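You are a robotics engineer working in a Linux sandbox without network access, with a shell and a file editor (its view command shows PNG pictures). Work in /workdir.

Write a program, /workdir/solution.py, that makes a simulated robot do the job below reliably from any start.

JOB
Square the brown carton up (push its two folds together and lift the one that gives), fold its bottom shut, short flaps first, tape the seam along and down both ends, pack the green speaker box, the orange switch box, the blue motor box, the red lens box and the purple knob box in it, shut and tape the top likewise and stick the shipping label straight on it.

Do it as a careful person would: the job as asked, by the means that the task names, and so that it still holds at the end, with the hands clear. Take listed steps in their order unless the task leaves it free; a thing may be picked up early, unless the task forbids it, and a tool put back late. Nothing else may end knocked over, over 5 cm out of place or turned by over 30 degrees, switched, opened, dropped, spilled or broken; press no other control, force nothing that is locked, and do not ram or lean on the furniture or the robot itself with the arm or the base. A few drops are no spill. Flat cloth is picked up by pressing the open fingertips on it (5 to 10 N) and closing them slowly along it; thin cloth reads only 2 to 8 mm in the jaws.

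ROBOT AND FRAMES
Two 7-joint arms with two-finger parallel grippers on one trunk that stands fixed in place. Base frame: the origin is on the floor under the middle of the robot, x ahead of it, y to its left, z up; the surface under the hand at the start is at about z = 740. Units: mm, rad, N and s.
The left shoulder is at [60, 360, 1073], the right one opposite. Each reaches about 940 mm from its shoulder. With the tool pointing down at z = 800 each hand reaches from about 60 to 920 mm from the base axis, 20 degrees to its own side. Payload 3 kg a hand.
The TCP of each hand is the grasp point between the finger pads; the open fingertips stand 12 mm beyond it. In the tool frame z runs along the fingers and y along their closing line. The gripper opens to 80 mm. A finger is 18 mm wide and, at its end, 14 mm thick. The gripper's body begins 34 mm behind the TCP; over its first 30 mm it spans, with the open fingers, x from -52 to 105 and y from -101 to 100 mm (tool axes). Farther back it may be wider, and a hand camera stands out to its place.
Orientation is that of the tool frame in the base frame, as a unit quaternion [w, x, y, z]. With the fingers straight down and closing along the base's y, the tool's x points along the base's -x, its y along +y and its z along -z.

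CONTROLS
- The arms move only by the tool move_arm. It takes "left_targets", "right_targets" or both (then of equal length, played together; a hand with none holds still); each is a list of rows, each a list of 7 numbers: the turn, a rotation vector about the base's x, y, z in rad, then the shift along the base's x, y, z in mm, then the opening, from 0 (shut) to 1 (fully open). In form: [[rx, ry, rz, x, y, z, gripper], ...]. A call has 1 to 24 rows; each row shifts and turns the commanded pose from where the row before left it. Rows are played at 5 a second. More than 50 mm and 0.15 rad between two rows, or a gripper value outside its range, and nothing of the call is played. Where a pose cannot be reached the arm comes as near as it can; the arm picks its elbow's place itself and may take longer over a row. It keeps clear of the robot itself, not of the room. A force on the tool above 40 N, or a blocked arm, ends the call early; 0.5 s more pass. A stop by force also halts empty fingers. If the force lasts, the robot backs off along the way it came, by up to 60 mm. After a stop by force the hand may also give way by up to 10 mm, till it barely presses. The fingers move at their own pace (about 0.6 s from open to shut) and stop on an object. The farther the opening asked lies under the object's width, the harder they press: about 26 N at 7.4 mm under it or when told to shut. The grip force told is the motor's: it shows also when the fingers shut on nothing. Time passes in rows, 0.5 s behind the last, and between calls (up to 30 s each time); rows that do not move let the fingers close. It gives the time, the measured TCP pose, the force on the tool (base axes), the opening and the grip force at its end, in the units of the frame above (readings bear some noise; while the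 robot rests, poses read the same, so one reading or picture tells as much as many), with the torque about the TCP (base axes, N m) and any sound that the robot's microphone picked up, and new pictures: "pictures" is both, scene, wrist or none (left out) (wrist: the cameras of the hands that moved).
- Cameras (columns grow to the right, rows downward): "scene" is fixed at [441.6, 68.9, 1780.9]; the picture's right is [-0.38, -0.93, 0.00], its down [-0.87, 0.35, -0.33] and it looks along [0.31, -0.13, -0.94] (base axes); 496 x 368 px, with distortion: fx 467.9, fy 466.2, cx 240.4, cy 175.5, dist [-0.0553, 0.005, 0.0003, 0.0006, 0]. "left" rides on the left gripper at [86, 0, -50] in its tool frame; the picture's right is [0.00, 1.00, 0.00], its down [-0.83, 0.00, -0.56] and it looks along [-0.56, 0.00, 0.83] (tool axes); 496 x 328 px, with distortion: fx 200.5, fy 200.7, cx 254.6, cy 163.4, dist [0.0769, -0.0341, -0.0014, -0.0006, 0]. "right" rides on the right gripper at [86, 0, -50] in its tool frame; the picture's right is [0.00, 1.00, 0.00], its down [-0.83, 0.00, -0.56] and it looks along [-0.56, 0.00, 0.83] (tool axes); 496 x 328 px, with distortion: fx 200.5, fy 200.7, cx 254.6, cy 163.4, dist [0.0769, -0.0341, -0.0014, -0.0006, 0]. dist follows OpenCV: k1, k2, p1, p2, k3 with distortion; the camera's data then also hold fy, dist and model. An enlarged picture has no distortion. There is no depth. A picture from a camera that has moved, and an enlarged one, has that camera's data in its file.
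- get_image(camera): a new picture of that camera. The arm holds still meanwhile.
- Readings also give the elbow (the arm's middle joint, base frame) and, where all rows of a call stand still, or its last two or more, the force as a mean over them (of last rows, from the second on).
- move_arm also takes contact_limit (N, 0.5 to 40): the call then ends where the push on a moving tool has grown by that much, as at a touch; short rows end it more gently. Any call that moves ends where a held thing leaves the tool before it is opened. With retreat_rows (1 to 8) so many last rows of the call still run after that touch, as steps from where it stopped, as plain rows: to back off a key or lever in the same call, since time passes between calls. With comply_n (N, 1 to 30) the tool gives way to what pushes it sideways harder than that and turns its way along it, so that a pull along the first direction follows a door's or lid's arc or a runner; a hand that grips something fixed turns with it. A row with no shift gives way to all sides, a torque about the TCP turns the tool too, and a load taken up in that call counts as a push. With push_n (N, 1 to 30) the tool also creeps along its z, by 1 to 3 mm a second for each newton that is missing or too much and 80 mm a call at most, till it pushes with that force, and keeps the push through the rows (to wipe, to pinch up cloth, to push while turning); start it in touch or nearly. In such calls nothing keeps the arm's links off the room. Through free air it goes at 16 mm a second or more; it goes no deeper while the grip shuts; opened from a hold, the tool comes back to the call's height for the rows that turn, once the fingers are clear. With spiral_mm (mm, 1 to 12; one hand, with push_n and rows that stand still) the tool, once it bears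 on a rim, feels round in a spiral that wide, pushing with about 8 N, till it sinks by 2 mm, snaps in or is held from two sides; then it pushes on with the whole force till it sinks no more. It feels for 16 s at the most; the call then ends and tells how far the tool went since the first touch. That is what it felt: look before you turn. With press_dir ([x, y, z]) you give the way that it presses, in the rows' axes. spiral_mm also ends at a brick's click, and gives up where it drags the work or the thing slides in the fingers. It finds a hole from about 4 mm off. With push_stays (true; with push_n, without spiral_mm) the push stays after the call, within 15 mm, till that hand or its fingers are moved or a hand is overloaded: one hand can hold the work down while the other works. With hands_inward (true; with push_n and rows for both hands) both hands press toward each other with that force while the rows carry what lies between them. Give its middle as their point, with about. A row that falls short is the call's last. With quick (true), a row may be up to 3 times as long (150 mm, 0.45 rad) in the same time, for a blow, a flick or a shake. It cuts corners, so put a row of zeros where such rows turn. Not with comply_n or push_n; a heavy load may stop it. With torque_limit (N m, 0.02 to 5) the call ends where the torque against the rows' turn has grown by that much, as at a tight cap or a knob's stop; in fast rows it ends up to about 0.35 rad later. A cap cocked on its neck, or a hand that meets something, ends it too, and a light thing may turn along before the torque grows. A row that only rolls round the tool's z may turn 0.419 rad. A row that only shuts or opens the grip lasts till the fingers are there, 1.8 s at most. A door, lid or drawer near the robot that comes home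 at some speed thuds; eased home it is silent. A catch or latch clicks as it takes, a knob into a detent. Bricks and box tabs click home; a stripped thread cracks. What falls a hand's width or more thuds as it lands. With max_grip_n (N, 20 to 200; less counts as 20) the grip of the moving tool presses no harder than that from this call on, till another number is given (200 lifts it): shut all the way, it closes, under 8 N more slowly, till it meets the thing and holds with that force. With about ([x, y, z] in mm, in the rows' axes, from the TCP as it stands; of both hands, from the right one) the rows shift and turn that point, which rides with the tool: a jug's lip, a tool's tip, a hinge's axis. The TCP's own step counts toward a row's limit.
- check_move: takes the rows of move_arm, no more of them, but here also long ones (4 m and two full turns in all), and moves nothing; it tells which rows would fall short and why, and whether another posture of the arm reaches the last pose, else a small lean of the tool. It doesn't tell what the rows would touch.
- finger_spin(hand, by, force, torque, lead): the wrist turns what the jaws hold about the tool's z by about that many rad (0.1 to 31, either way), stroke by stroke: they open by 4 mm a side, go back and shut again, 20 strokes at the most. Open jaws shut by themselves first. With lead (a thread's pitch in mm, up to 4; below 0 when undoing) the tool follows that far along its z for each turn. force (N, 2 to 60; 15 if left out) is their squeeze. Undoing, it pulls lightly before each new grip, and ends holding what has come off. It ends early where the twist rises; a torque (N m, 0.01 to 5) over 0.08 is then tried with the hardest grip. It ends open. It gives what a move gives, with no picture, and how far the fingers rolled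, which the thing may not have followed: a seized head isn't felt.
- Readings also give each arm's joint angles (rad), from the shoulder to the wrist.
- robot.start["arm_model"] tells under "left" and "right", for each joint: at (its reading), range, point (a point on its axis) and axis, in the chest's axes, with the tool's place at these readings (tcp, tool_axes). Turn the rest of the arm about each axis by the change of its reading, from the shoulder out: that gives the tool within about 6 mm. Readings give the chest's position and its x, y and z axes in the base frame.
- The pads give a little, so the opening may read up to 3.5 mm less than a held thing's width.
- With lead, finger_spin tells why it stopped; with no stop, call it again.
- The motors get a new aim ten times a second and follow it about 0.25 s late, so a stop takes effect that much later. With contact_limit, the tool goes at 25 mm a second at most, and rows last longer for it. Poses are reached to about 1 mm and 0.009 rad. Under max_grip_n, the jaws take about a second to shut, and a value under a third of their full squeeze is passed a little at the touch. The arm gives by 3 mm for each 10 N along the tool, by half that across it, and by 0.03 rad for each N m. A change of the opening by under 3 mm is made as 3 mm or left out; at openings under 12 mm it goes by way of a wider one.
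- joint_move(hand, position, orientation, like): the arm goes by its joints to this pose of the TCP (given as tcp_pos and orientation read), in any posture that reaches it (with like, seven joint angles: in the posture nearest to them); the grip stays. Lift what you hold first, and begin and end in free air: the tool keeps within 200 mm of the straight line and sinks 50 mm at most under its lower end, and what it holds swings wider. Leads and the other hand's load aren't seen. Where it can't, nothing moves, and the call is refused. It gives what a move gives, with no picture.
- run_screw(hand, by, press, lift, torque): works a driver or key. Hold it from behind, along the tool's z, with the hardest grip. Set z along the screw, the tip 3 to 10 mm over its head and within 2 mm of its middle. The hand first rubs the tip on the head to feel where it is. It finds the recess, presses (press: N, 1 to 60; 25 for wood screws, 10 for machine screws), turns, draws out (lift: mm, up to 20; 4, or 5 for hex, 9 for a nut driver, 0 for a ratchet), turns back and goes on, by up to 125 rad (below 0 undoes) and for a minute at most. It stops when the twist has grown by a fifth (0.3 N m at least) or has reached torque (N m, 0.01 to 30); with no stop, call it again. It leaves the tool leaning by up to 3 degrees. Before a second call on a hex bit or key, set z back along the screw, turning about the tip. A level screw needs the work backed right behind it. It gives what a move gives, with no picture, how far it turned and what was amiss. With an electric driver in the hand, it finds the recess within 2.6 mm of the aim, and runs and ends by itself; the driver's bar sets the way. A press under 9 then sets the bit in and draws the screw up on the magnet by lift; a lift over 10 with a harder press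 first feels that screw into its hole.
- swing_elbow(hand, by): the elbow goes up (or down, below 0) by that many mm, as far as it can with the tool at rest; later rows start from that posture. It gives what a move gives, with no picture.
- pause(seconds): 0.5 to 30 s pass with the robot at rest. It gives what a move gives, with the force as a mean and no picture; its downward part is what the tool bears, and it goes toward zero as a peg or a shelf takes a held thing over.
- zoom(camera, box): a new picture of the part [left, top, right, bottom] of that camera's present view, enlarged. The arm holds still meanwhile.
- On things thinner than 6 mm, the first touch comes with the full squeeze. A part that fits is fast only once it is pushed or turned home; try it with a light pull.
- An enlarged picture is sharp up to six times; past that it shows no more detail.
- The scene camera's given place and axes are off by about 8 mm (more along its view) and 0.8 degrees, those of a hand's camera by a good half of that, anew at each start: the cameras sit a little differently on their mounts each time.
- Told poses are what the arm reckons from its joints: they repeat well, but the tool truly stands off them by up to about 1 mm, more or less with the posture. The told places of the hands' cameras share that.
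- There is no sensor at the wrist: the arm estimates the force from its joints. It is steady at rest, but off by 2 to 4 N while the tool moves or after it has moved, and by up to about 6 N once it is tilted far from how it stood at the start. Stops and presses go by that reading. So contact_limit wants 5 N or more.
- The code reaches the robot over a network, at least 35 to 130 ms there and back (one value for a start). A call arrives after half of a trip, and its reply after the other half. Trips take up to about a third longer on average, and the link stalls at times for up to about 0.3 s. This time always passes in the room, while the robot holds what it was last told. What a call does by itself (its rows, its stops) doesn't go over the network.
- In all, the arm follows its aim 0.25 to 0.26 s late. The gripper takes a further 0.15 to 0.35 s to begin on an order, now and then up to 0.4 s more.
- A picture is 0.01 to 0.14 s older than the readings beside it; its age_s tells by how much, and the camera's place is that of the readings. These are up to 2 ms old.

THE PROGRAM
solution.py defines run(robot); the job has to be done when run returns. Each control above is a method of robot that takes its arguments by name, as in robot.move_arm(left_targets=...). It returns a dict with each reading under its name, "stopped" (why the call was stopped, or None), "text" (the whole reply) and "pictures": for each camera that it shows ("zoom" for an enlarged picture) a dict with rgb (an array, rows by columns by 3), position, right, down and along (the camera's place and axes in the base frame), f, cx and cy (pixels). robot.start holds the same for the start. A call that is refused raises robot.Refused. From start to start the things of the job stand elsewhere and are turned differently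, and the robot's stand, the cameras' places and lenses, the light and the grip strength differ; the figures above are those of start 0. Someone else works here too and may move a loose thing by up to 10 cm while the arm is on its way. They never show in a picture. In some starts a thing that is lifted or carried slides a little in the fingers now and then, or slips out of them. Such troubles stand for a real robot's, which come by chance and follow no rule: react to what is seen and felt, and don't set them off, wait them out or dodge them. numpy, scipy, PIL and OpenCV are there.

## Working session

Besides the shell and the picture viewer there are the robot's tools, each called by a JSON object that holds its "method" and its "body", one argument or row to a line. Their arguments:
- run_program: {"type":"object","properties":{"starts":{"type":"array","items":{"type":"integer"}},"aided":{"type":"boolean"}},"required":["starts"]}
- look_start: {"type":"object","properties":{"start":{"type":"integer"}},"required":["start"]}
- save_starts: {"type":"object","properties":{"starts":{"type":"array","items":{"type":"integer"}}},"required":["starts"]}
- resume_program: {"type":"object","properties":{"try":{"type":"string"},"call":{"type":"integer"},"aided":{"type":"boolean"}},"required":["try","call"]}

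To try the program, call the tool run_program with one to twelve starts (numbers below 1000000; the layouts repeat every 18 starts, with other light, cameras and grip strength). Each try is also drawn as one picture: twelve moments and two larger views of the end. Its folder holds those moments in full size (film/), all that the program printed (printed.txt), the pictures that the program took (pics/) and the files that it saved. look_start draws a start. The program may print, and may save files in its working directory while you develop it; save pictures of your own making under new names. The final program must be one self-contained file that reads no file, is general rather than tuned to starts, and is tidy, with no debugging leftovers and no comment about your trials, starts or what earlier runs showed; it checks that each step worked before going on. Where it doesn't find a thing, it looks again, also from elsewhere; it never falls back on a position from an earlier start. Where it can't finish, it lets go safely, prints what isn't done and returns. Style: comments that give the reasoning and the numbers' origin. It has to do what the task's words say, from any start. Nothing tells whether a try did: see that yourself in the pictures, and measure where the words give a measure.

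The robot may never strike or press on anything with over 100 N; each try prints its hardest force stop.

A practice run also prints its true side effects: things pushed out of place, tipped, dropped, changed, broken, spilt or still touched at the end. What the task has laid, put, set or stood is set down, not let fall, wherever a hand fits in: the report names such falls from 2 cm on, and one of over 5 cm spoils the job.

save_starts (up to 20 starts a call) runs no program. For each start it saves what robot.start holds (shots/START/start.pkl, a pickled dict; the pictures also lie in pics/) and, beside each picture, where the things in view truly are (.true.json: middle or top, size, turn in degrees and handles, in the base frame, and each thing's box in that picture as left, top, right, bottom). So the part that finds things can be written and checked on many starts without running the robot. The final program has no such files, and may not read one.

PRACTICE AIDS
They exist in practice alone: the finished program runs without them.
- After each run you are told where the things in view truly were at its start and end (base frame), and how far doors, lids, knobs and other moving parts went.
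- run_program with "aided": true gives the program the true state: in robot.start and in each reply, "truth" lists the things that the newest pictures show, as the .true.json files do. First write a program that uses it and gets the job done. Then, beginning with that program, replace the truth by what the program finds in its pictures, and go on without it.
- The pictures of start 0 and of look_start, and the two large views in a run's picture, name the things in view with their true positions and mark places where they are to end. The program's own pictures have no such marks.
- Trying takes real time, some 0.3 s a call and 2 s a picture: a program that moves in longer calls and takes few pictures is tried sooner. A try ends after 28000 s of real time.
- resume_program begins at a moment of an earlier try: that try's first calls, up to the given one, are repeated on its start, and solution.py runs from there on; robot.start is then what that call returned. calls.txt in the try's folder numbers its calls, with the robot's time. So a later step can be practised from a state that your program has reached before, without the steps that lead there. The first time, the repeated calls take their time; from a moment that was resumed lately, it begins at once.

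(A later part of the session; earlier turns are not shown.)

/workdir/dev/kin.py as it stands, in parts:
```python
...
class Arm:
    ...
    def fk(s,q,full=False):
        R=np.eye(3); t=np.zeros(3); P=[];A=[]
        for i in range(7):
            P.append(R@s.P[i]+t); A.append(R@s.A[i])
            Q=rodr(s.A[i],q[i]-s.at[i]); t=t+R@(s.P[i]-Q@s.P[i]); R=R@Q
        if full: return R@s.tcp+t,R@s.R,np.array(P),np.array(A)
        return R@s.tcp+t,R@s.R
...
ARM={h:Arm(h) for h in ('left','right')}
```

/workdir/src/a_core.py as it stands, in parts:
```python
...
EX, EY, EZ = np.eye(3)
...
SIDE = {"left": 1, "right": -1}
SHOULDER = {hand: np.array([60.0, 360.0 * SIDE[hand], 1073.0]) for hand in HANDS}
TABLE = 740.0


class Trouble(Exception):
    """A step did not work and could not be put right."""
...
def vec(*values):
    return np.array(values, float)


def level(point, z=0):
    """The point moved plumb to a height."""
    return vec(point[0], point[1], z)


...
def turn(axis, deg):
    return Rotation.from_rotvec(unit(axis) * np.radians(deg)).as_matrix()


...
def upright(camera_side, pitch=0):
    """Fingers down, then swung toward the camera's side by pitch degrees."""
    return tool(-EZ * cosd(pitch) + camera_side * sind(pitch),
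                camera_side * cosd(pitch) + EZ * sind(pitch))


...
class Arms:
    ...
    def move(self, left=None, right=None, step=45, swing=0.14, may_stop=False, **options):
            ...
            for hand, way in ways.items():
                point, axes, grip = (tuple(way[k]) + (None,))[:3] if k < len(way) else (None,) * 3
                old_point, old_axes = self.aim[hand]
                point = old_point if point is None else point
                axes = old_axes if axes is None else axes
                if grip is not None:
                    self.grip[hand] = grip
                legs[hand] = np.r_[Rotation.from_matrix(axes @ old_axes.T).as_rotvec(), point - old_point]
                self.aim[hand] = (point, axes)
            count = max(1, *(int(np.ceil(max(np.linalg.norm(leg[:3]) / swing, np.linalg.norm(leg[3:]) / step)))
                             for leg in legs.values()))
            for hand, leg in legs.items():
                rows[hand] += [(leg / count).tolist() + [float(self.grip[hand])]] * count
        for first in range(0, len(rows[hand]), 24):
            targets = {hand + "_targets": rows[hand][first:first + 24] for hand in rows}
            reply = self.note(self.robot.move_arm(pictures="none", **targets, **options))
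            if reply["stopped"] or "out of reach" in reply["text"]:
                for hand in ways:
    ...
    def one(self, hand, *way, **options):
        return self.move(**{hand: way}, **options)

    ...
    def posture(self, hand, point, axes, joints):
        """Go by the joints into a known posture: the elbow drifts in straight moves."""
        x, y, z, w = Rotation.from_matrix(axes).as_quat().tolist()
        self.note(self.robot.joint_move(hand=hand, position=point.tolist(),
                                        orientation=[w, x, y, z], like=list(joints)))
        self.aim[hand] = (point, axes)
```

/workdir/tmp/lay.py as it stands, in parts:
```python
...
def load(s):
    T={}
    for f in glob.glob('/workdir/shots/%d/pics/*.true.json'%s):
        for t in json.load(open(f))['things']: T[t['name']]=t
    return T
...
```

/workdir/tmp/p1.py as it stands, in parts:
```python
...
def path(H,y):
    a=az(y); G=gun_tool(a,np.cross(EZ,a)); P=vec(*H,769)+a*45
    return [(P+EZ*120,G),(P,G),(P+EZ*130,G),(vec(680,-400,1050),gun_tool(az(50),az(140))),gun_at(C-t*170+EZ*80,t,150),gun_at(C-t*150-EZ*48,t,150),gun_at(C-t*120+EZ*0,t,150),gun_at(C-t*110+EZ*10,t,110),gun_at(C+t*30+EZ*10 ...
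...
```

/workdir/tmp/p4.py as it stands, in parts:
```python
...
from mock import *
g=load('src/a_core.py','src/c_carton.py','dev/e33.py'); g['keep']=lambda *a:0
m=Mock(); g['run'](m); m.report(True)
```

```bash
cd /workdir; cat src/d_tape.py src/e_boxes.py src/f_label.py
```

```text
# ---------------------------------------------------------------- the tape gun

# The gun lies on its side. In its own frame x runs from the handle's middle to the head and y to the left.
GUN_GRASP, GUN_HUB, GUN_ROLLER, ROLLER_RADIUS = vec(45, 0, 0), vec(130, 25, 24), vec(234, -35, 0), 12.5
GUN_LEVEL = TABLE + 29


def hub_shape(centre, axes=np.eye(3)):
    return vec(*[centre + axes @ heading(angle) * 34 for angle in range(0, 360, 20)])


def gun_shape(numbers):
    """The red parts of the lying gun: its handle, and the hub of its roll."""
    return posed([block((-58, 69), (-8.5, 8.5), (GUN_LEVEL - 16, GUN_LEVEL + 16)), hub_shape(GUN_HUB + EZ * GUN_LEVEL)], *numbers)


def find_gun(view):
    red = blobs(coloured(view, "red"), 60)
    middles = [middle_of(view, blob, GUN_LEVEL + 15) for blob in red]
    guesses = [(*handle[:2], bearing_of(hub - handle) - bearing_of(GUN_HUB))
               for handle, hub in itertools.permutations(middles, 2) if 90 < np.linalg.norm(hub - handle) < 170]
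    return best_fit([view], [filled(view, red)], gun_shape, guesses)


def gun_axes(ahead, left):
    """The hand leans 26 degrees toward the gun's head: so its body rests on the handle and the gun cannot pivot."""
    return tool(-np.cross(ahead, left) * cosd(26) + ahead * sind(26), ahead)


def gun_grasp(gun, up=0):
    ahead = heading(gun[2])
    return level(gun, GUN_LEVEL + up) + ahead * GUN_GRASP[0], gun_axes(ahead, np.cross(EZ, ahead))


# Halfway between the gun's place and the carton; it keeps the wrist inside its range.
GUN_WAY = (vec(680, -400, 1050), gun_axes(heading(50), heading(140)))


def take_gun(arms, eyes, gun):
    arms.posture("right", *gun_grasp(gun, 220), (1.2, 1.0, -1.35, 2.2, 1.75, 0.9, 1.7))
    arms.set_grip("right", 1.0)
    gun, share = find_gun(eyes.view("right")); say(arms, 'gun', gun, share, gun_truth())
    arms.one("right", gun_grasp(gun, 120) + (0.6,), gun_grasp(gun, 25))
    arms.one("right", gun_grasp(gun), step=5)
    arms.set_grip("right", 0); say(arms, 'gun gripped', arms.width('right'))
    arms.shift("right", EZ * 40, step=10)
    arms.one("right", gun_grasp(gun, 130), GUN_WAY, step=30, swing=0.1)
    return gun


def lay_gun_down(arms, gun):
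    arms.one("right", GUN_WAY, gun_grasp(gun, 130), gun_grasp(gun, 15), step=30, swing=0.1)
    arms.one("right", gun_grasp(gun, 1), step=5)
    arms.set_grip("right", 0.6)
    arms.shift("right", EZ * 220)


def lay_strip(arms, carton):
    def roller(point, lean):
        ahead = -EZ * sind(lean) - carton.along * cosd(lean)
        left = EZ * cosd(lean) - carton.along * sind(lean)
        reach = GUN_ROLLER - GUN_GRASP
        return point - ahead * reach[0] - left * reach[1], gun_axes(ahead, left)

    def wall(depth, gap):
        return roller(carton.at(-(HALF_LONG + BOARD + ROLLER_RADIUS + gap), 0, SHUT_END - depth + gap * 0.4), 143)

    def seam(along, gap):
        return roller(carton.at(along, 0, SHUT_END + ROLLER_RADIUS + gap), 110)

    arms.one("right", wall(-80, 30), wall(48, 12), step=30, swing=0.1)
    for depth in (48, 30, 10):
        arms.one("right", wall(depth, 6), step=10)
        for gap in np.arange(1, -9, -1.5):
            arms.sounds = ""
            arms.one("right", wall(depth, gap), step=3)
            if "rip" in arms.sounds:
                break
        say(arms, 'wall %d %.1f' % (depth, gap))
        arms.one("right", wall(depth, 6), step=5)
    arms.one("right", wall(-15, 4), seam(-104, 5), step=10, swing=0.06)
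    for gap in np.arange(1, -9, -1.5):
        arms.one("right", seam(-104, gap), step=3)
        if "rip" in arms.sounds:
            break
    say(arms, 'top %.1f' % gap)
    for along in range(-84, 17, 20):
        arms.one("right", seam(along, gap - 2), step=7); say(arms, along)
    arms.one("right", seam(along, 100), seam(-150, 110), step=20); say(arms, 'lifted', piv(arms))


# ---------------------------------------------------------------- the boxes

BOXES = {"green": "speaker", "orange": "switch", "blue": "motor", "red": "lens", "purple": "knob"}
BOX_SIZE = 75.0, 50.0, 34.0
BOX_TOP, BOX_PITCH = TABLE + BOX_SIZE[2], 23
# For each box in turn: the grasp point along the seam and its height as it is let go, and the hand's roll.
PLACES = ((50, 787, 27), (-56, 791, -27), (0, 776, 0), (52, 819, 18), (-52, 820, -18))


def box_shape(numbers):
    length, width, height = BOX_SIZE
    return posed([block((-length / 2, length / 2), (-width / 2, width / 2), (TABLE, TABLE + height))], *numbers)


def find_box(view, colour):
    """x, y and turn of the box of that colour on the table, and the share of its outline that fits."""
    best = None, 0.0
    for blob in blobs(cv2.dilate(coloured(view, colour).astype(np.uint8), np.ones((5, 5))), 150):
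        middle = middle_of(view, blob, BOX_TOP - 15)
        if 450 < middle[0] < 1050 and -350 < middle[1] < 650:
            # The hull closes over the white print.
            hull = cv2.convexHull(cv2.findNonZero(filled(view, [blob]) & coloured(view, colour)))
            found = best_fit([view], [filled(view, [hull])], box_shape, [(*middle[:2], yaw) for yaw in (0, 60, 120)], 0.9)
            best = max(best, found, key=lambda found: found[1])
    return best


def box_grasp(box, up=0):
    bearing = bearing_of(level(box) - SHOULDER["left"])
    camera = bearing + 50 + wrap(box[2] - bearing - 50, 180)
    return level(box, BOX_TOP - 4 + up), upright(heading(camera), BOX_PITCH)


def box_reach(box):
    """How far the wrist, 207 mm up the tool, is from the shoulder as the box is taken; the arm spans 790."""
    point, axes = box_grasp(box)
    return np.linalg.norm(point - axes[:, 2] * 207 - SHOULDER["left"])


def in_the_way(box, carton):
    """Whether the box lies where the carton is worked on, or the hand that takes it would meet a spread flap."""
    point, axes = box_grasp(box)
    body = np.vstack([block((-20, 20), np.linspace(-101, 101, 9), (-36, -110)), block((-52, 111), (0,), (-50,))])
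    body = point + body @ axes.T - carton.centre
    along, far = abs(body @ carton.along), abs(body @ carton.far)
    spread = 75 + 15
    return box[1] < 225 or np.any((along < HALF_LONG + spread) & (far < HALF_WIDE + 15)
                                  | (along < HALF_LONG + 15) & (far < HALF_WIDE + spread))


def parking_place(others, carton, farthest):
    """A free place, far to the left, from which a box can later be taken."""
    places = [vec(x, y, SEAM - 90) for y in np.arange(farthest, 220, -10) for x in range(600, 880, 10)]
    for place in places:
        if (all(np.linalg.norm((place - other)[:2]) > (90 if abs(wrap(other[2] - place[2], 180)) < 10 else 102) for other in others)
                and box_reach(place) < 770 and not in_the_way(place, carton)):
            return place
    return None


def draw_nearer(arms, box):
    out = unit(level(level(box) - SHOULDER["left"]))

    def pose(back, up):
        return placed(level(box, BOX_TOP + up) - out * back, upright(out, 35), vec(-9, 0, 12), 0.15)

    arms.one("left", pose(20, 120), pose(0, 10))
    arms.one("left", pose(0, -3), step=5)
    arms.one("left", pose(70, -3), step=15)
    arms.one("left", pose(70, 150))


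def put_in(arms, carton, place):
    along, height, roll = place
    axes = turn(carton.far, roll) @ upright(carton.far, BOX_PITCH)
    target = level(carton.at(along, 13 if roll else 17, 0), height)
    arms.one("left", (level(arms.aim["left"][0], 950), None), (level(target, 950), axes), (target + EZ * 30, axes))
    arms.one("left", (target, axes), step=8); say(arms, 'down')
    arms.set_grip("left", 0.74)
    arms.one("left", (level(target, 950), None))


def widen_gap(arms, carton):
    axes = upright(carton.far, BOX_PITCH)
    point = level(carton.at(0, 17, 0), 782)
    arms.one("left", (point + EZ * 140, axes, 0), (point, axes))
    for grip in (0.3, 0.6, 0.9):
        arms.set_grip("left", grip)
    say(arms, 'widened', arms.width('left'))
    arms.set_grip("left", 0.6)
    arms.shift("left", EZ * 170)


# ---------------------------------------------------------------- the label

LABEL_LENGTH, LABEL_WIDTH, LABEL_LEVEL = 114.0, 76.0, TABLE + 75


def label_shape(numbers, z=LABEL_LEVEL):
    return posed([block((-LABEL_LENGTH / 2, LABEL_LENGTH / 2), (-LABEL_WIDTH / 2, LABEL_WIDTH / 2), (z,))], *numbers)


def find_label(view, z=LABEL_LEVEL):
    """The pale oblong of the label's size at that height: x, y and the bearing of its length."""
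    paleness, best = cv2.GaussianBlur(view.rgb.min(axis=2), (3, 3), 0.7), (None, 0.0)
    for threshold in range(70, 230, 15):
        for blob in blobs((paleness > threshold) & view.known, 250):
            hull = cv2.convexHull(blob)
            (x, y), sides, yaw = cv2.minAreaRect(view.on_level(hull[:, 0], z)[:, :2].astype(np.float32))
            if abs(max(sides) - LABEL_LENGTH) < 10 and abs(min(sides) - LABEL_WIDTH) < 8 and x < 1100 and -700 < y < 150:
                guess = vec(x, y, wrap(yaw + 90 * (sides[1] > sides[0]), 180))
                found, share = fit([view], [filled(view, [hull])], lambda numbers: label_shape(numbers, z), guess, (1,))
                # Of the thresholds that fit, the one that gives the truest size.
                share -= (abs(max(sides) - LABEL_LENGTH) + abs(min(sides) - LABEL_WIDTH)) / 100
                best = max(best, (found, share), key=lambda found: found[1])
    return best
```

```bash
cd /workdir; cat src/g_job.py dev/dbg.py dev/mk.sh
```

```text
# ---------------------------------------------------------------- the job

class Job:
    """The steps of the job, and what is known of the things."""

    def __init__(self, robot):
        self.arms = Arms(robot)
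        self.eyes = Eyes(self.arms)
        self.boxes = {}
        self.spot = self.label = self.gun = self.flat = self.lying = self.carton = None

    def survey(self):
        views = self.eyes.survey()
        left, right = views[0::2], views[1::2]
        for colour in BOXES:
            self.boxes[colour], share = max((find_box(view, colour) for view in left[:2] + left[3:4]), key=lambda found: found[1])
        self.gun, share = max(map(find_gun, right[:2]), key=lambda found: found[1])
        self.flat, share = find_card([right[1], right[3], left[3]], flat_shape, vec(690, -40, -90), TABLE)
        self.label, share = max(map(find_label, right), key=lambda found: found[1])
        # The gun's roll swings out 180 mm beyond the carton's middle and must clear the label's near end.
        self.spot = vec(np.clip(self.label[0] - 235, 630, 660), -5, 0)
        check('survey', self)

    def take_box(self, colour):
        arms = self.arms
        for _ in range(4):
            box = self.boxes[colour]
            point, axes = box_grasp(box, 170)
            arms.one("left", (level(arms.aim["left"][0], max(arms.aim["left"][0][2], 950)), None, 1.0), (point, axes))
            found, share = find_box(self.eyes.view("left"), colour)
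            say(arms, colour, found, share, box_truth(colour))
            self.boxes[colour] = found
            if box_reach(found) > 780:
                draw_nearer(arms, found)
                self.boxes[colour] = found - np.r_[70 * unit(found[:2] - SHOULDER["left"][:2]), 0]
            elif np.linalg.norm((found - box)[:2]) < 25:
                arms.one("left", box_grasp(found, 50))
                if arms.one("left", box_grasp(found), step=10, contact_limit=10, may_stop=True):
                    arms.set_grip("left", 0)
                    if abs(arms.width("left") - BOX_SIZE[1]) < 6:
                        return
                    arms.set_grip("left", 1.0)
        raise Trouble("the %s box could not be taken" % colour)

    def clear_the_spot(self):
        arms, carton = self.arms, Carton(self.spot, SEAM, SHUT_END)
        farthest = max(350, *(box[1] for box in self.boxes.values()))
        arms.posture("left", vec(700, 300, 1000), upright(heading(60), BOX_PITCH), (0.1, 0.2, 0.1, 1.9, -0.4, 0.9, -1.5))
        for _ in range(10):
            moves = [(colour, parking_place([other for name, other in self.boxes.items() if name != colour], carton, farthest))
                     for colour, box in sorted(self.boxes.items(), key=lambda item: -item[1][1])
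                     if in_the_way(box, carton) or box_reach(box) > 780]
            if not moves:
                return
            colour, place = next((move for move in moves if move[1] is not None), (None, None))
            if colour is None:
                raise Trouble("no room for the boxes")
            self.take_box(colour)
            arms.shift("left", EZ * 50)
            arms.one("left", box_grasp(place, 50), box_grasp(place, 12))
            arms.one("left", box_grasp(place, 1), step=5)
            arms.set_grip("left", 0.85)
            arms.one("left", box_grasp(place, 170))
            self.boxes[colour] = place

    def see(self, shape, guess, height, hands=HANDS):
        for bearing, tilt in ((65, 38), (40, 30)):
            middle = np.vstack(shape(guess)).mean(axis=0)
            found, share = find_card(self.eyes.overview(middle, hands, bearing, tilt), shape, guess, height)
            say(self.arms, 'see', found, '%.2f' % share, angles())
            if share > 0.6:
                return found
        raise Trouble("the carton is not as it should be")

    def see_standing(self, foot, flaps, hands=HANDS):
        guess = np.r_[self.carton.centre[:2], self.carton.seam, [] if flaps == SHUT else flaps]
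        found = self.see(standing_shape(foot, SHUT if flaps == SHUT else None), guess, TABLE + foot, hands)
        self.carton = Carton(found, SEAM + wrap(found[2] - SEAM, 180), foot, SHUT if flaps == SHUT else tuple(found[3:]))

    def square(self):
        for _ in range(3):
            self.flat = self.see(flat_shape, self.flat, TABLE)
            if np.all(abs(self.flat - FLAT_PLACE) < (12, 12, 4)):
                break
            self.hands_down()
            slide_flat(self.arms, self.flat)
            self.flat = FLAT_PLACE
        self.hands_down()
        self.lying = square_up(self.arms, self.flat)

    def hands_down(self):
        for hand in HANDS:
            self.arms.posture(hand, vec(620, 220 * SIDE[hand], 1000), upright(-EX), (0.15, 0.1, 0.1, 2.1, 0, 1.0, 0.25))

    def stand(self, foot):
        self.lying = self.see(lying_shape(foot), self.lying, TABLE + HALF_WIDE)
        self.arms.one("right", (vec(600, -350, 1080), None))
        stand_up(self.arms, self.lying, foot, self.spot)
        self.carton = Carton(self.spot, SEAM, foot)
        self.see_standing(foot, STANDING)

    def shut(self, deepest):
        fold_short_flaps(self.arms, self.carton, deepest)
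        fold_long_flaps(self.arms, self.carton)

    def strip(self):
        arms = self.arms
        self.gun = take_gun(arms, self.eyes, self.gun)
        lay_strip(arms, self.carton)
        lay_gun_down(arms, self.gun)
        arms.one("left", on_seam(self.carton, 20), step=6)
        arms.one("left", on_seam(self.carton, 150))
        self.see_standing(self.carton.foot, SHUT)

    def turn_round(self):
        seam = self.carton.seam
        for first, last in ((seam, 50), (140, 50), (140, SEAM)):
            self.carton = turn_carton(self.arms, self.carton, first, last, self.spot)
        self.see_standing(self.carton.foot, SHUT)

    def hold(self):
        self.arms.one("left", on_seam(self.carton, 120), on_seam(self.carton, 15))
        self.arms.one("left", on_seam(self.carton, -3), step=8)

    def flip(self):
        self.carton = turn_carton(self.arms, self.carton, self.carton.seam, 90, self.spot)
        self.lying = tip_over(self.arms, self.carton)

    def spread(self):
        spread_flaps(self.arms, self.carton)
        self.see_standing(SHUT_END, (-62, -62, -62, -62))

    def pack(self):
        self.arms.one("right", (vec(600, -350, 1080), None))
        for number, colour in enumerate(BOXES):
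            self.take_box(colour)
            put_in(self.arms, self.carton, PLACES[number])
            if number < 2:
                widen_gap(self.arms, self.carton)
        self.see_standing(SHUT_END, self.carton.flaps)

    def steps(self):
        return [self.survey, self.clear_the_spot, self.square, lambda: self.stand(OPEN_END), lambda: self.shut(125),
                self.strip, self.turn_round, self.hold, self.strip, self.flip, lambda: self.stand(SHUT_END), self.spread,
                self.pack, lambda: self.shut(112), self.strip, self.turn_round, self.hold, self.strip]


# ---- dev only
import pickle, os
np.set_printoptions(precision=1, suppress=True, linewidth=200)
TRUTH = {}; SHOTS = []; CALLS = [0]; VERBOSE = True
_note = Arms.note
def note(self, reply):
    CALLS[0] += 1
    for t in reply.get('truth') or []: TRUTH[t['name']] = t
    if 'out of reach' in reply['text'] or reply.get('stopped'):
        print('   !', CALLS[0], (reply.get('stopped') or '')[:110], [l[l.find('row'):][:100] for l in reply['text'].split('\n') if 'out of reach' in l])
    return _note(self, reply)
Arms.note = note
_init = Arms.__init__
def init(self, robot):
    _init(self, robot)
    for t in robot.start.get('truth') or []: TRUTH[t['name']] = t
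    for h in HANDS:
        if robot.start[h + '_finger_force'] > 5: self.grip[h] = 0.0
Arms.__init__ = init
def angles():
    out = []
    for n, t in TRUTH.items():
        if 'now' in t and ('wall' not in n or 'left' in n): out.append(''.join(w[0] for w in n.replace('brown carton ', '').replace('back', 'Back').split()) + '=%d' % t['now'])
    c = TRUTH.get('brown carton')
    return ' '.join(sorted(out)) + (' | %s %s yaw %s' % (true_centre(), vec(*c['centre'][:2]), c['yaw']) if c else '')
def true_centre():
    a, b = TRUTH.get('brown carton'), TRUTH.get('brown carton back wall')
    return (vec(*a['centre']) + vec(*b['centre'])) / 2 if a and b else None
def peek(arms, cam='scene'):
    return arms.note(arms.robot.get_image(camera=cam))['pictures'][cam]
def peeked(arms):
    if TRUTH and VERBOSE: peek(arms); return angles()
    return ''
def J(arms, h): return np.array2string(np.array(arms.reading[h + '_joint angles']), precision=2)
def proj(pic, P):
    d = np.asarray(P, float) - pic['position']; z = d @ pic['along']; x = d @ pic['right'] / z; y = d @ pic['down'] / z
    k = pic.get('dist', np.zeros(5)); r2 = x * x + y * y; s = 1 + k[0] * r2 + k[1] * r2 * r2
    return np.stack([pic['f'] * x * s + pic['cx'], pic.get('fy', pic['f']) * y * s + pic['cy']], -1)
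def zoom(arms, P, size, cam='scene'):
    pic = peek(arms, cam); c = proj(pic, P); H, W = pic['rgb'].shape[:2]
    hh = size * H / W; l = min(max(c[0] - size / 2, 0), W - size); t = min(max(c[1] - hh / 2, 0), H - hh)
    arms.note(arms.robot.zoom(camera=cam, box=[int(l), int(t), int(l + size), int(t + hh)]))
def say(arms, tag, *more):
    print(CALLS[0], tag, 'L', arms.force('left'), 'R', arms.force('right'), arms.sounds, *more); arms.sounds = ''
def piv(arms):
    if not TRUTH: return ''
    peek(arms, 'right'); g = TRUTH['red tape gun']; M = gun_axes(EX, EY) @ arms.axes('right').T
    c = M @ (vec(*g['centre']) - arms.position('right')); h = M @ (vec(*g['handles'][0]) - arms.position('right')); d = c - h
    return 'piv %.1f h %s' % (np.degrees(np.arctan2(d[1], d[0])) - 10.3, h)
def gun_truth():
    g = TRUTH.get('red tape gun'); return g and vec(*g['handles'][0][:2], g['yaw'])
def box_truth(colour):
    for n, t in TRUTH.items():
        if n.startswith(colour) and n.endswith('box'): return vec(*t['centre'], t['yaw'], t['tilt'])
def check(tag, job):
    print(tag, 'label', job.label, TRUTH.get('shipping label', {}).get('centre'), 'gun', job.gun, gun_truth(), 'flat', job.flat, job.boxes)
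_view = Eyes.view
def view(self, hand):
    v = _view(self, hand); SHOTS.append(dict(call=CALLS[0], view=dict(v.__dict__), truth=dict(TRUTH))); return v
Eyes.view = view
def drive(robot, first=0, last=99, state=None):
    job = Job(robot); states = {}
    if state:
        old = pickle.load(open('/workdir/runs/%s/states.pkl' % state, 'rb'))[first] if isinstance(state, str) else state
        for k, v in old.items():
            if k == 'errors': job.eyes.errors = v
            elif k == 'calls': CALLS[0] = v
            elif k == 'aim': job.arms.aim = v
            elif k == 'grip': job.arms.grip = v
            elif k == 'carton': job.carton = v and Carton(*v)
            else: setattr(job, k, v)
    try:
        for k, step in list(enumerate(job.steps()))[first:last]:
            c = job.carton
            states[k] = pickle.loads(pickle.dumps(dict({n: v for n, v in job.__dict__.items() if n not in ('arms', 'eyes')}, errors=job.eyes.errors, calls=CALLS[0],
                aim=job.arms.aim, grip=job.arms.grip, carton=c and (c.centre, c.seam, c.foot, c.flaps))))
            print('== step', k, 'from call', CALLS[0]); step()
    finally:
        pickle.dump(states, open('states.pkl', 'wb')); pickle.dump(SHOTS, open('views.pkl', 'wb'))
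    return job
#!/bin/bash
# mk.sh files... -> solution.py
cd /workdir; cat "$@" > solution.py; python3 -m py_compile solution.py
```

```bash
cd /workdir; cat dev/mock.py dev/kin.py tmp/p5.py tmp/v.py; ls dev tmp runs | head -220 | tr '\n' ' '
```

```text
"""Kinematic stand-in for the robot: follows rows by min-norm IK, logs margins and clearances."""
import sys; sys.path.insert(0,'/workdir/dev')
import numpy as np, traceback
from scipy.spatial.transform import Rotation as Rot
from kin import ARM, rodr
from plan import jac, logm
def seg(a,b,n): return a+(b-a)*np.linspace(0,1,n)[:,None]
HANDPTS=np.array([(0,y,z,20) for y in np.linspace(-81,81,7) for z in (-56,-90)]+[(-35,0,-62,18),(93,0,-67,19),(55,0,-85,10),(0,0,-15,14)])
def spheres(h,q):
    p,R,P,A=ARM[h].fk(q,True)
    S=[np.c_[seg(P[1],P[3],6),np.full(6,62)],np.c_[seg(P[3],P[5],10),np.linspace(62,52,10)],np.c_[seg(P[5],p-R[:,2]*207,3),np.full(3,52)],
       np.c_[seg(p-R[:,2]*240,p-R[:,2]*140,4),np.full(4,45)],np.c_[p+HANDPTS[:,:3]@R.T,HANDPTS[:,3]]]
    return np.vstack(S),P
def clear(qL,qR):
    a,_=spheres('left',qL); b,_=spheres('right',qR)
    d=np.linalg.norm(a[:,None,:3]-b[None,:,:3],axis=2)-a[:,None,3]-b[None,:,3]
    i,j=np.unravel_index(d.argmin(),d.shape); return d.min(),i,j
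class Refused(Exception): pass
class Mock:
    Refused=Refused
    def __init__(s,qL=(0.134,-0.072,0.127,2.152,0.01,1.061,0.255),qR=(0.141,0.201,0.082,1.953,-0.019,0.988,0.232)):
        s.q={'left':np.array(qL,float),'right':np.array(qR,float)}; s.g={'left':1,'right':1}; s.log=[]; s.t=0
        s.cmd={h:ARM[h].fk(s.q[h]) for h in s.q}; s.start=s.reply()
    def reply(s):
        r={'text':'','stopped':None,'pictures':{},'t':s.t}
        for h in s.q:
            p,R=s.cmd[h]; x,y,z,w=Rot.from_matrix(R).as_quat()
            r.update({h+'_tcp_pos':list(p),h+'_orientation':[w,x,y,z],h+'_contact_force':[0,0,0],h+'_grip_width':80*s.g[h],h+'_finger_force':0,h+'_joint angles':list(s.q[h]),h+'_torque':[0,0,0]})
        return r
    def where(s):
        return '/'.join('%s:%d'%(f.name,f.lineno) for f in traceback.extract_stack() if f.filename.endswith(('solution.py','prog')) and f.name not in ('<lambda>','move','one','shift','set_grip','posture','run','<module>'))
    def measure(s,st,hands):
        for h in hands:
            A=ARM[h]; q=s.q[h]; a,B,J,P=jac(A,q); m=A.margin(q); S,_=spheres(h,q)
            v=dict(mar=m.min(),sig=np.linalg.svd(J,compute_uv=False)[-1],err=-np.linalg.norm(a-s.cmd[h][0]),ey=-abs(P[3][1]),low=(S[:23,2]-S[:23,3]).min())
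            for k,x in v.items():
                if x<st[h].get(k,1e9):
                    st[h][k]=x
                    if k=='mar': st[h]['j']=m.argmin()+1
        c=clear(s.q['left'],s.q['right'])
        if c[0]<st['clear'][0]: st['clear']=c
    def move_arm(s,left_targets=None,right_targets=None,**k):
        T={h:t for h,t in (('left',left_targets),('right',right_targets)) if t}; st={'clear':(1e9,),**{h:{} for h in T}}
        for i in range(len(next(iter(T.values())))):
            for h,t in T.items():
                r=np.array(t[i]); p,R=s.cmd[h]; s.g[h]=r[6]; q=s.q[h]
                for f in (.5,1):
                    p1=p+r[3:6]*f; R1=Rot.from_rotvec(r[:3]*f).as_matrix()@R
                    for it in range(12):
                        a,B,J,P=jac(ARM[h],q); e=np.r_[(p1-a)/1000,logm(R1@B.T)]
                        if np.abs(e).max()<3e-4: break
                        q=np.clip(q+J.T@np.linalg.solve(J@J.T+1e-4*np.eye(6),e),*ARM[h].rng.T)
                s.q[h]=q; s.cmd[h]=(p1,R1)
            s.measure(st,T); s.t+=.2
        s.t+=.5; s.log.append((s.where(),st,{h:s.q[h].copy() for h in T})); return s.reply()
    def joint_move(s,hand,position,orientation,like):
        w,x,y,z=orientation; R=Rot.from_quat([x,y,z,w]).as_matrix(); p=np.array(position)
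        q,e,r=ARM[hand].ik(p,R,np.array(like,float),null=0); q0=s.q[hand]; p0=s.cmd[hand][0]; st={'clear':(1e9,),hand:{}}; dev=0; sink=0
        for f in np.linspace(0,1,12):
            s.q[hand]=q0+(q-q0)*f; s.cmd[hand]=ARM[hand].fk(s.q[hand]); s.measure(st,[hand])
            dev=max(dev,np.linalg.norm(s.cmd[hand][0]-(p0+(p-p0)*f))); sink=max(sink,min(p0[2],p[2])-s.cmd[hand][0][2])
        s.cmd[hand]=(p,R); s.measure(st,[hand]); s.t+=3
        s.log.append((s.where()+' JOINT dev %d sink %d'%(dev,sink),st,{hand:q.copy()})); return s.reply()
    def pause(s,seconds): s.t+=seconds; return s.reply()
    def get_image(s,camera): r=s.reply(); r['pictures']={camera:None}; return r
    def report(s,all=False,mar=.15,sig=.06,cl=25):
        for w,st,q in s.log:
            bad=st['clear'][0]<cl or any(v['mar']<mar or v['sig']<sig or v['err']<-3 or v['ey']<-550 or v['low']<810 for h,v in st.items() if h!='clear')
            if all or bad: print(w.split('/')[-1],'clear %d (%d,%d)'%st['clear'],*['| %s mar %.2f(q%d) sig %.3f err %d ey %d low %d %s'%(h[0],v['mar'],v['j'],v['sig'],-v['err'],-v['ey'],v['low'],np.round(q[h],2)) for h,v in st.items() if h!='clear'])
def load(*files):
    g={'say':lambda *a:0,'peek':lambda *a:0,'angles':lambda:'','J':lambda *a:'','zoom':lambda *a:0,'print':lambda *a,**k:0}
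    for f in files: exec(compile(open('/workdir/'+f).read(),f+'.prog','exec'),g)
    return g
import pickle, numpy as np
from scipy.spatial.transform import Rotation as Rot
from scipy.optimize import least_squares
AM=pickle.load(open('/workdir/shots/0/start.pkl','rb'))['arm_model']
CH=np.array([0,0,1073.])
def rodr(a,t):
    K=np.array([[0,-a[2],a[1]],[a[2],0,-a[0]],[-a[1],a[0],0]])
    return np.eye(3)+np.sin(t)*K+(1-np.cos(t))*K@K
class Arm:
    def __init__(s,h):
        m=AM[h]; s.at=np.array(m['at']); s.rng=np.array(m['range']); s.P=np.array(m['point'])+CH
        s.A=np.array(m['axis']); s.A/=np.linalg.norm(s.A,axis=1)[:,None]
        s.tcp=np.array(m['tcp'])+CH; s.R=Rot.from_matrix(np.array(m['tool_axes']).T).as_matrix()
    def fk(s,q,full=False):
        R=np.eye(3); t=np.zeros(3); P=[];A=[]
        for i in range(7):
            P.append(R@s.P[i]+t); A.append(R@s.A[i])
            Q=rodr(s.A[i],q[i]-s.at[i]); t=t+R@(s.P[i]-Q@s.P[i]); R=R@Q
        if full: return R@s.tcp+t,R@s.R,np.array(P),np.array(A)
        return R@s.tcp+t,R@s.R
    def ik(s,p,R,q0=None,it=100,mar=0.03,null=0.1):
        q=(s.at if q0 is None else q0).copy(); mid=s.rng.mean(1); half=(s.rng[:,1]-s.rng[:,0])/2
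        for k in range(it):
            a,B,P,A=s.fk(q,True)
            e=np.r_[(p-a)/300,Rot.from_matrix(R@B.T).as_rotvec()]
            if np.linalg.norm(e)<1e-4 and k>10: break
            J=np.vstack([np.cross(A,a-P).T/300,A.T])
            Ji=J.T@np.linalg.inv(J@J.T+1e-3*np.eye(6))
            u=(q-mid)/half
            dq=Ji@e+(np.eye(7)-np.linalg.pinv(J)@J)@(-null*u**5*(k<it*0.7))
            n=np.abs(dq).max()
            if n>0.3: dq*=0.3/n
            q=np.clip(q+dq,s.rng[:,0]+mar,s.rng[:,1]-mar)
        a,B=s.fk(q)
        return q,np.linalg.norm(p-a),np.linalg.norm(Rot.from_matrix(R@B.T).as_rotvec())
    def margin(s,q): return np.minimum(q-s.rng[:,0],s.rng[:,1]-q)
    def best(s,p,R,n=20,seed=0):
        rs=np.random.RandomState(seed); out=[]
        for k in range(n):
            q0=s.at if k==0 else s.rng[:,0]+rs.rand(7)*(s.rng[:,1]-s.rng[:,0])
            q,e,r=s.ik(p,R,q0)
            if e<2 and r<0.02: out.append((s.margin(q).min(),q))
        return sorted(out,key=lambda x:-x[0])
ARM={h:Arm(h) for h in ('left','right')}
import sys; sys.path.insert(0,'/workdir/dev'); sys.path.insert(0,'/workdir/tmp')
from mock import *
import mock, lay
def setup(s=12,gun=None,spotx=None):
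    g=load(*['src/%s.py'%f for f in ('a_core','b_eyes','c_carton','d_tape','e_boxes','f_label','g_job')])
    for n in ('peeked','piv','gun_truth','box_truth','check'): g[n]=lambda *a:''
    T=lay.load(s); vec=g['vec']; m=Mock(); job=g['Job'](m)
    g['Eyes'].view=lambda self,h:None; g['calibrate']=lambda v:None
    def survey():
        job.eyes.survey()
        job.boxes={n.split()[0]:vec(*t['centre'][:2],t['yaw']) for n,t in T.items() if n.endswith(' box')}
        job.gun=vec(*(gun or (585,-438,10))); job.flat=vec(*T['brown carton']['centre'][:2],T['brown carton']['yaw']); job.label=vec(*T['shipping label']['centre'][:2],T['shipping label']['yaw']+90)
        job.spot=vec(spotx or np.clip(job.label[0]-235,630,660),-5,0)
    job.survey=survey
    g['find_box']=lambda v,c:(job.boxes[c],1); g['find_gun']=lambda v:(job.gun,1); g['find_card']=lambda v,sh,guess,h:(guess,1)
    job.arms.width=lambda h:48
    return g,m,job
if __name__=='__main__':
    g,m,job=setup(int(sys.argv[1]))
    for k,st in enumerate(job.steps()):
        n=len(m.log); st(); L=m.log; m.log=L[n:]; print('== step',k,len(m.log),'calls t',int(m.t)); m.report(cl=30); m.log=L
import pickle,sys,time,numpy as np,cv2
for f in ('a_core','b_eyes','c_find'):
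    try: exec(open('/workdir/src/%s.py'%f).read())
    except FileNotFoundError: pass
np.set_printoptions(precision=1,suppress=True,linewidth=200)
def shots(run): return pickle.load(open('/workdir/runs/%s/shots.pkl'%run,'rb'))
def sheet(ims,cols,name='/workdir/tmp/m.png',sc=1):
    ims=[np.dstack([i]*3) if i.ndim==2 else i for i in ims]; ims=ims+[np.zeros_like(ims[0])]*(-len(ims)%cols)
    M=np.vstack([np.hstack(ims[i:i+cols]) for i in range(0,len(ims),cols)]).astype(np.uint8)
    cv2.imwrite(name,cv2.resize(M,None,fx=sc,fy=sc,interpolation=cv2.INTER_AREA)[:,:,::-1])
dev: dbg.py e1.py e10.py e11.py e12.py e13.py e14.py e15.py e16.py e17.py e18.py e19.py e2.py e20.py e21.py e22.py e23.py e24.py e25.py e26.py e27.py e28.py e29.py e3.py e30.py e31.py e32.py e33.py e4.py e5.py e6.py e7.py e8.py e9.py kin.py lib0.py mk.sh mock.py plan.py  runs: 002_start1 003_start7 004_start7 005_start7 006_start7 007_start1 008_start1 009_start1 010_start1 011_start12 012_start12 013_start7 014_start7 015_start7 016_start12 017_start12 018_start12 019_start12 020_start12 021_start12 022_start12 023_start12 024_start12 025_start12 026_start12 027_start12 028_start12 029_start12 030_start12 031_start12 032_start12 033_start12 034_start12 035_start12 036_start12 037_start12 038_start12 039_start0 040_start12 041_start12 042_start12 043_start12 044_start12 045_start12 046_start12 047_start12 048_start12 049_start12 050_start12 051_start12 052_start12 053_start12 054_start12 055_start12 056_start0 056_start1 056_start10 056_start11 056_start2 056_start3 056_start4 056_start5 056_start6 056_start7 056_start8 056_start9  tmp: cal.pkl fitik.py k1.py k2.py lay.py m.png mont.py ortho.py p1.py p2.py p3.py p4.py p5.py pk.py sheet.py sheet0.png sheet1.png t.py top.py v.py v1.py v2.py v3.py 
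```

View /workdir/start0/pics/000_scene.png

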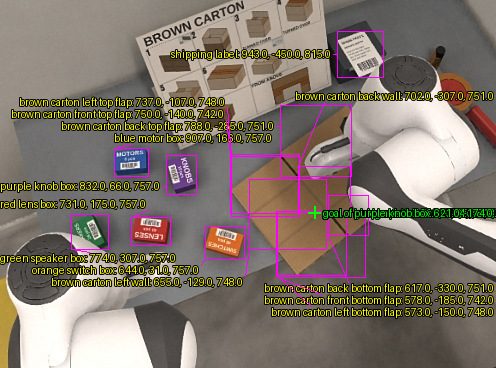

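```bash
cd /workdir; cat tmp/lay.py; python3 - <<'E'
import sys; sys.path.insert(0,'tmp')
import lay, numpy as np
for s in range(18):
    T=lay.load(s)
    print(s, ' '.join('%s(%d,%d,%d)'%(n[0],*t['centre'][:2],t['yaw']) for n,t in T.items() if n.endswith(' box')), '| flat', [(int(t['centre'][0]),int(t['centre'][1]),t['yaw']) for n,t in T.items() if n=='brown carton'], 'lab',[(int(t['centre'][0]),int(t['centre'][1]),t['yaw']) for n,t in T.items() if n=='shipping label'], 'gun', [(t['handles'][0][:2],t['yaw']) for n,t in T.items() if 'gun' in n])
E
```

```text
import json,glob,numpy as np,cv2
def load(s):
    T={}
    for f in glob.glob('/workdir/shots/%d/pics/*.true.json'%s):
        for t in json.load(open(f))['things']: T[t['name']]=t
    return T
if __name__=='__main__':
  for s in range(18):
    T=load(s); lf=T.get('leaflet')
    print(s, lf and (lf['centre'][:2],lf['yaw']), [(int(t['centre'][0]),int(t['centre'][1]),int(t['yaw'])%180) for n,t in T.items() if n.endswith(' box')], [n for n in T if not n.startswith('brown') and not n.endswith(' box') and n not in('shipping label',)])
0 g(774,307,7) o(644,31,52) b(907,166,-106) r(731,175,62) p(832,66,175) | flat [(664, -163, -75.0)] lab [(943, -450, -88.0)] gun []
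1 g(620,202,-87) o(566,315,-7) b(828,326,119) r(712,330,-42) p(797,166,-8) | flat [(700, 15, -90.0)] lab [(870, -295, -90.0)] gun []
2 g(706,217,-163) o(719,319,108) b(561,273,92) r(591,173,9) p(834,213,-97) | flat [(737, -64, -94.0)] lab [(908, -352, -80.0)] gun []
3 g(651,144,-73) o(777,283,9) b(630,250,-9) r(625,378,-11) p(786,170,-60) | flat [(660, -35, -92.0)] lab [(887, -343, -88.0)] gun []
4 g(569,240,124) o(627,381,32) b(800,323,-111) r(686,258,-84) p(765,206,100) | flat [(695, -23, -91.0)] lab [(931, -307, -87.0)] gun []
5 g(584,207,38) o(600,322,-83) b(692,162,10) r(702,268,-7) p(821,277,-45) | flat [(694, -45, -95.0)] lab [(897, -354, -86.0)] gun []
6 g(676,410,69) o(745,174,69) b(706,276,-80) r(583,169,-10) p(889,310,-69) | flat [(686, -33, -107.0)] lab [(870, -295, -90.0)] gun []
7 g(613,223,-65) o(602,334,-34) b(733,201,-168) r(712,387,113) p(868,366,147) | flat [(672, 37, -91.0)] lab [(894, -304, -87.0)] gun []
8 g(592,164,-125) o(590,340,-126) b(842,260,50) r(718,331,-141) p(795,105,-26) | flat [(707, -70, -105.0)] lab [(907, -381, -91.0)] gun []
9 g(624,160,40) o(859,228,3) b(717,139,-88) r(755,339,-88) p(834,114,76) | flat [(682, -68, -77.0)] lab [(947, -366, -105.0)] gun []
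10 g(576,96,167) o(562,209,51) b(740,98,79) r(868,183,-11) p(682,228,-38) | flat [(672, -103, -100.0)] lab [(907, -422, -94.0)] gun []
11 g(598,265,11) o(605,402,-121) b(729,189,13) r(740,351,83) p(822,241,-89) | flat [(671, -11, -84.0)] lab [(904, -318, -104.0)] gun []
12 g(649,310,-117) o(640,418,77) b(837,366,125) r(758,228,-175) p(539,319,87) | flat [(700, 65, -90.0)] lab [(870, -245, -90.0)] gun []
13 g(760,55,113) o(642,131,-104) b(794,196,159) r(679,335,7) p(903,185,-176) | flat [(739, -133, -100.0)] lab [(947, -395, -90.0)] gun []
14 g(806,150,-12) o(634,316,-6) b(706,162,3) r(720,312,-85) p(809,262,82) | flat [(701, -19, -104.0)] lab [(870, -295, -90.0)] gun [([585.0, -489.0], 10.0)]
15 g(571,127,-59) o(598,234,136) b(774,277,24) r(708,387,-73) p(766,157,139) | flat [(707, -33, -87.0)] lab [(915, -356, -108.0)] gun []
16 g(635,120,47) o(585,264,-46) b(756,99,-124) r(746,335,-9) p(918,186,-120) | flat [(656, -82, -99.0)] lab [(925, -417, -97.0)] gun []
17 g(555,66,34) o(586,236,157) b(646,73,-95) r(684,242,67) p(809,165,-140) | flat [(693, -176, -98.0)] lab [(930, -463, -115.0)] gun []
```

```bash
cd /workdir; python3 - <<'E'
import re
def sub(f,a,b):
    s=open(f).read(); assert s.count(a)==1,(f,a,s.count(a)); open(f,'w').write(s.replace(a,b))
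sub('src/a_core.py','''        self.aim[hand] = (point, axes)
''' if False else '''                                        orientation=[w, x, y, z], like=list(joints)))
        self.aim[hand] = (point, axes)''','''                                        orientation=[w, x, y, z], like=list(joints)))
        self.aim[hand] = (point, axes)

    def home(self, *hands):
        """Raise the hands, unwind their wrists and bring them to the robot's sides, elbows up."""
        for hand in hands:
            point, axes = self.aim[hand]
            place = vec(600, 300 * SIDE[hand], 1060)
            roll = np.degrees(HOME_JOINTS[6] - self.reading[hand + "_joint angles"][6]) * ROLL_SENSE[hand]
            high = level(point, max(point[2], 1000))
            self.one(hand, (high, axes), *[(high + (place - high) * part, axes @ turn(EZ, roll * part)) for part in (0.33, 0.67, 1)],
                     (place, upright(-EX)), may_stop=True)
            self.posture(hand, place, upright(-EX), HOME_JOINTS)''')
sub('src/a_core.py','TABLE = 740.0\n','TABLE = 740.0\nHOME_JOINTS = 0.15, 0.05, 0.1, 2.05, 0, 1.05, 0.25\nROLL_SENSE = {"left": 1, "right": -1}\n')
E
python3 - <<'E'
import sys; sys.path.insert(0,'/workdir/dev')
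from kin import *
np.set_printoptions(precision=2,suppress=True)
for h in ARM:
    A=ARM[h]; print(A.rng.T); p,R,P,Ax=A.fk(A.at,True); print(h,'axis7·z',Ax[6]@R[:,2])
E
```

```text
[[-2.86 -1.73 -2.86  0.1  -2.86 -0.58 -3.65]
 [ 2.86  1.73  2.86  3.04  2.86  3.12  2.08]]
left axis7·z -0.99999999999985
[[-2.86 -1.73 -2.86  0.1  -2.86 -0.58 -3.65]
 [ 2.86  1.73  2.86  3.04  2.86  3.12  2.08]]
right axis7·z 0.9999999999999847
```

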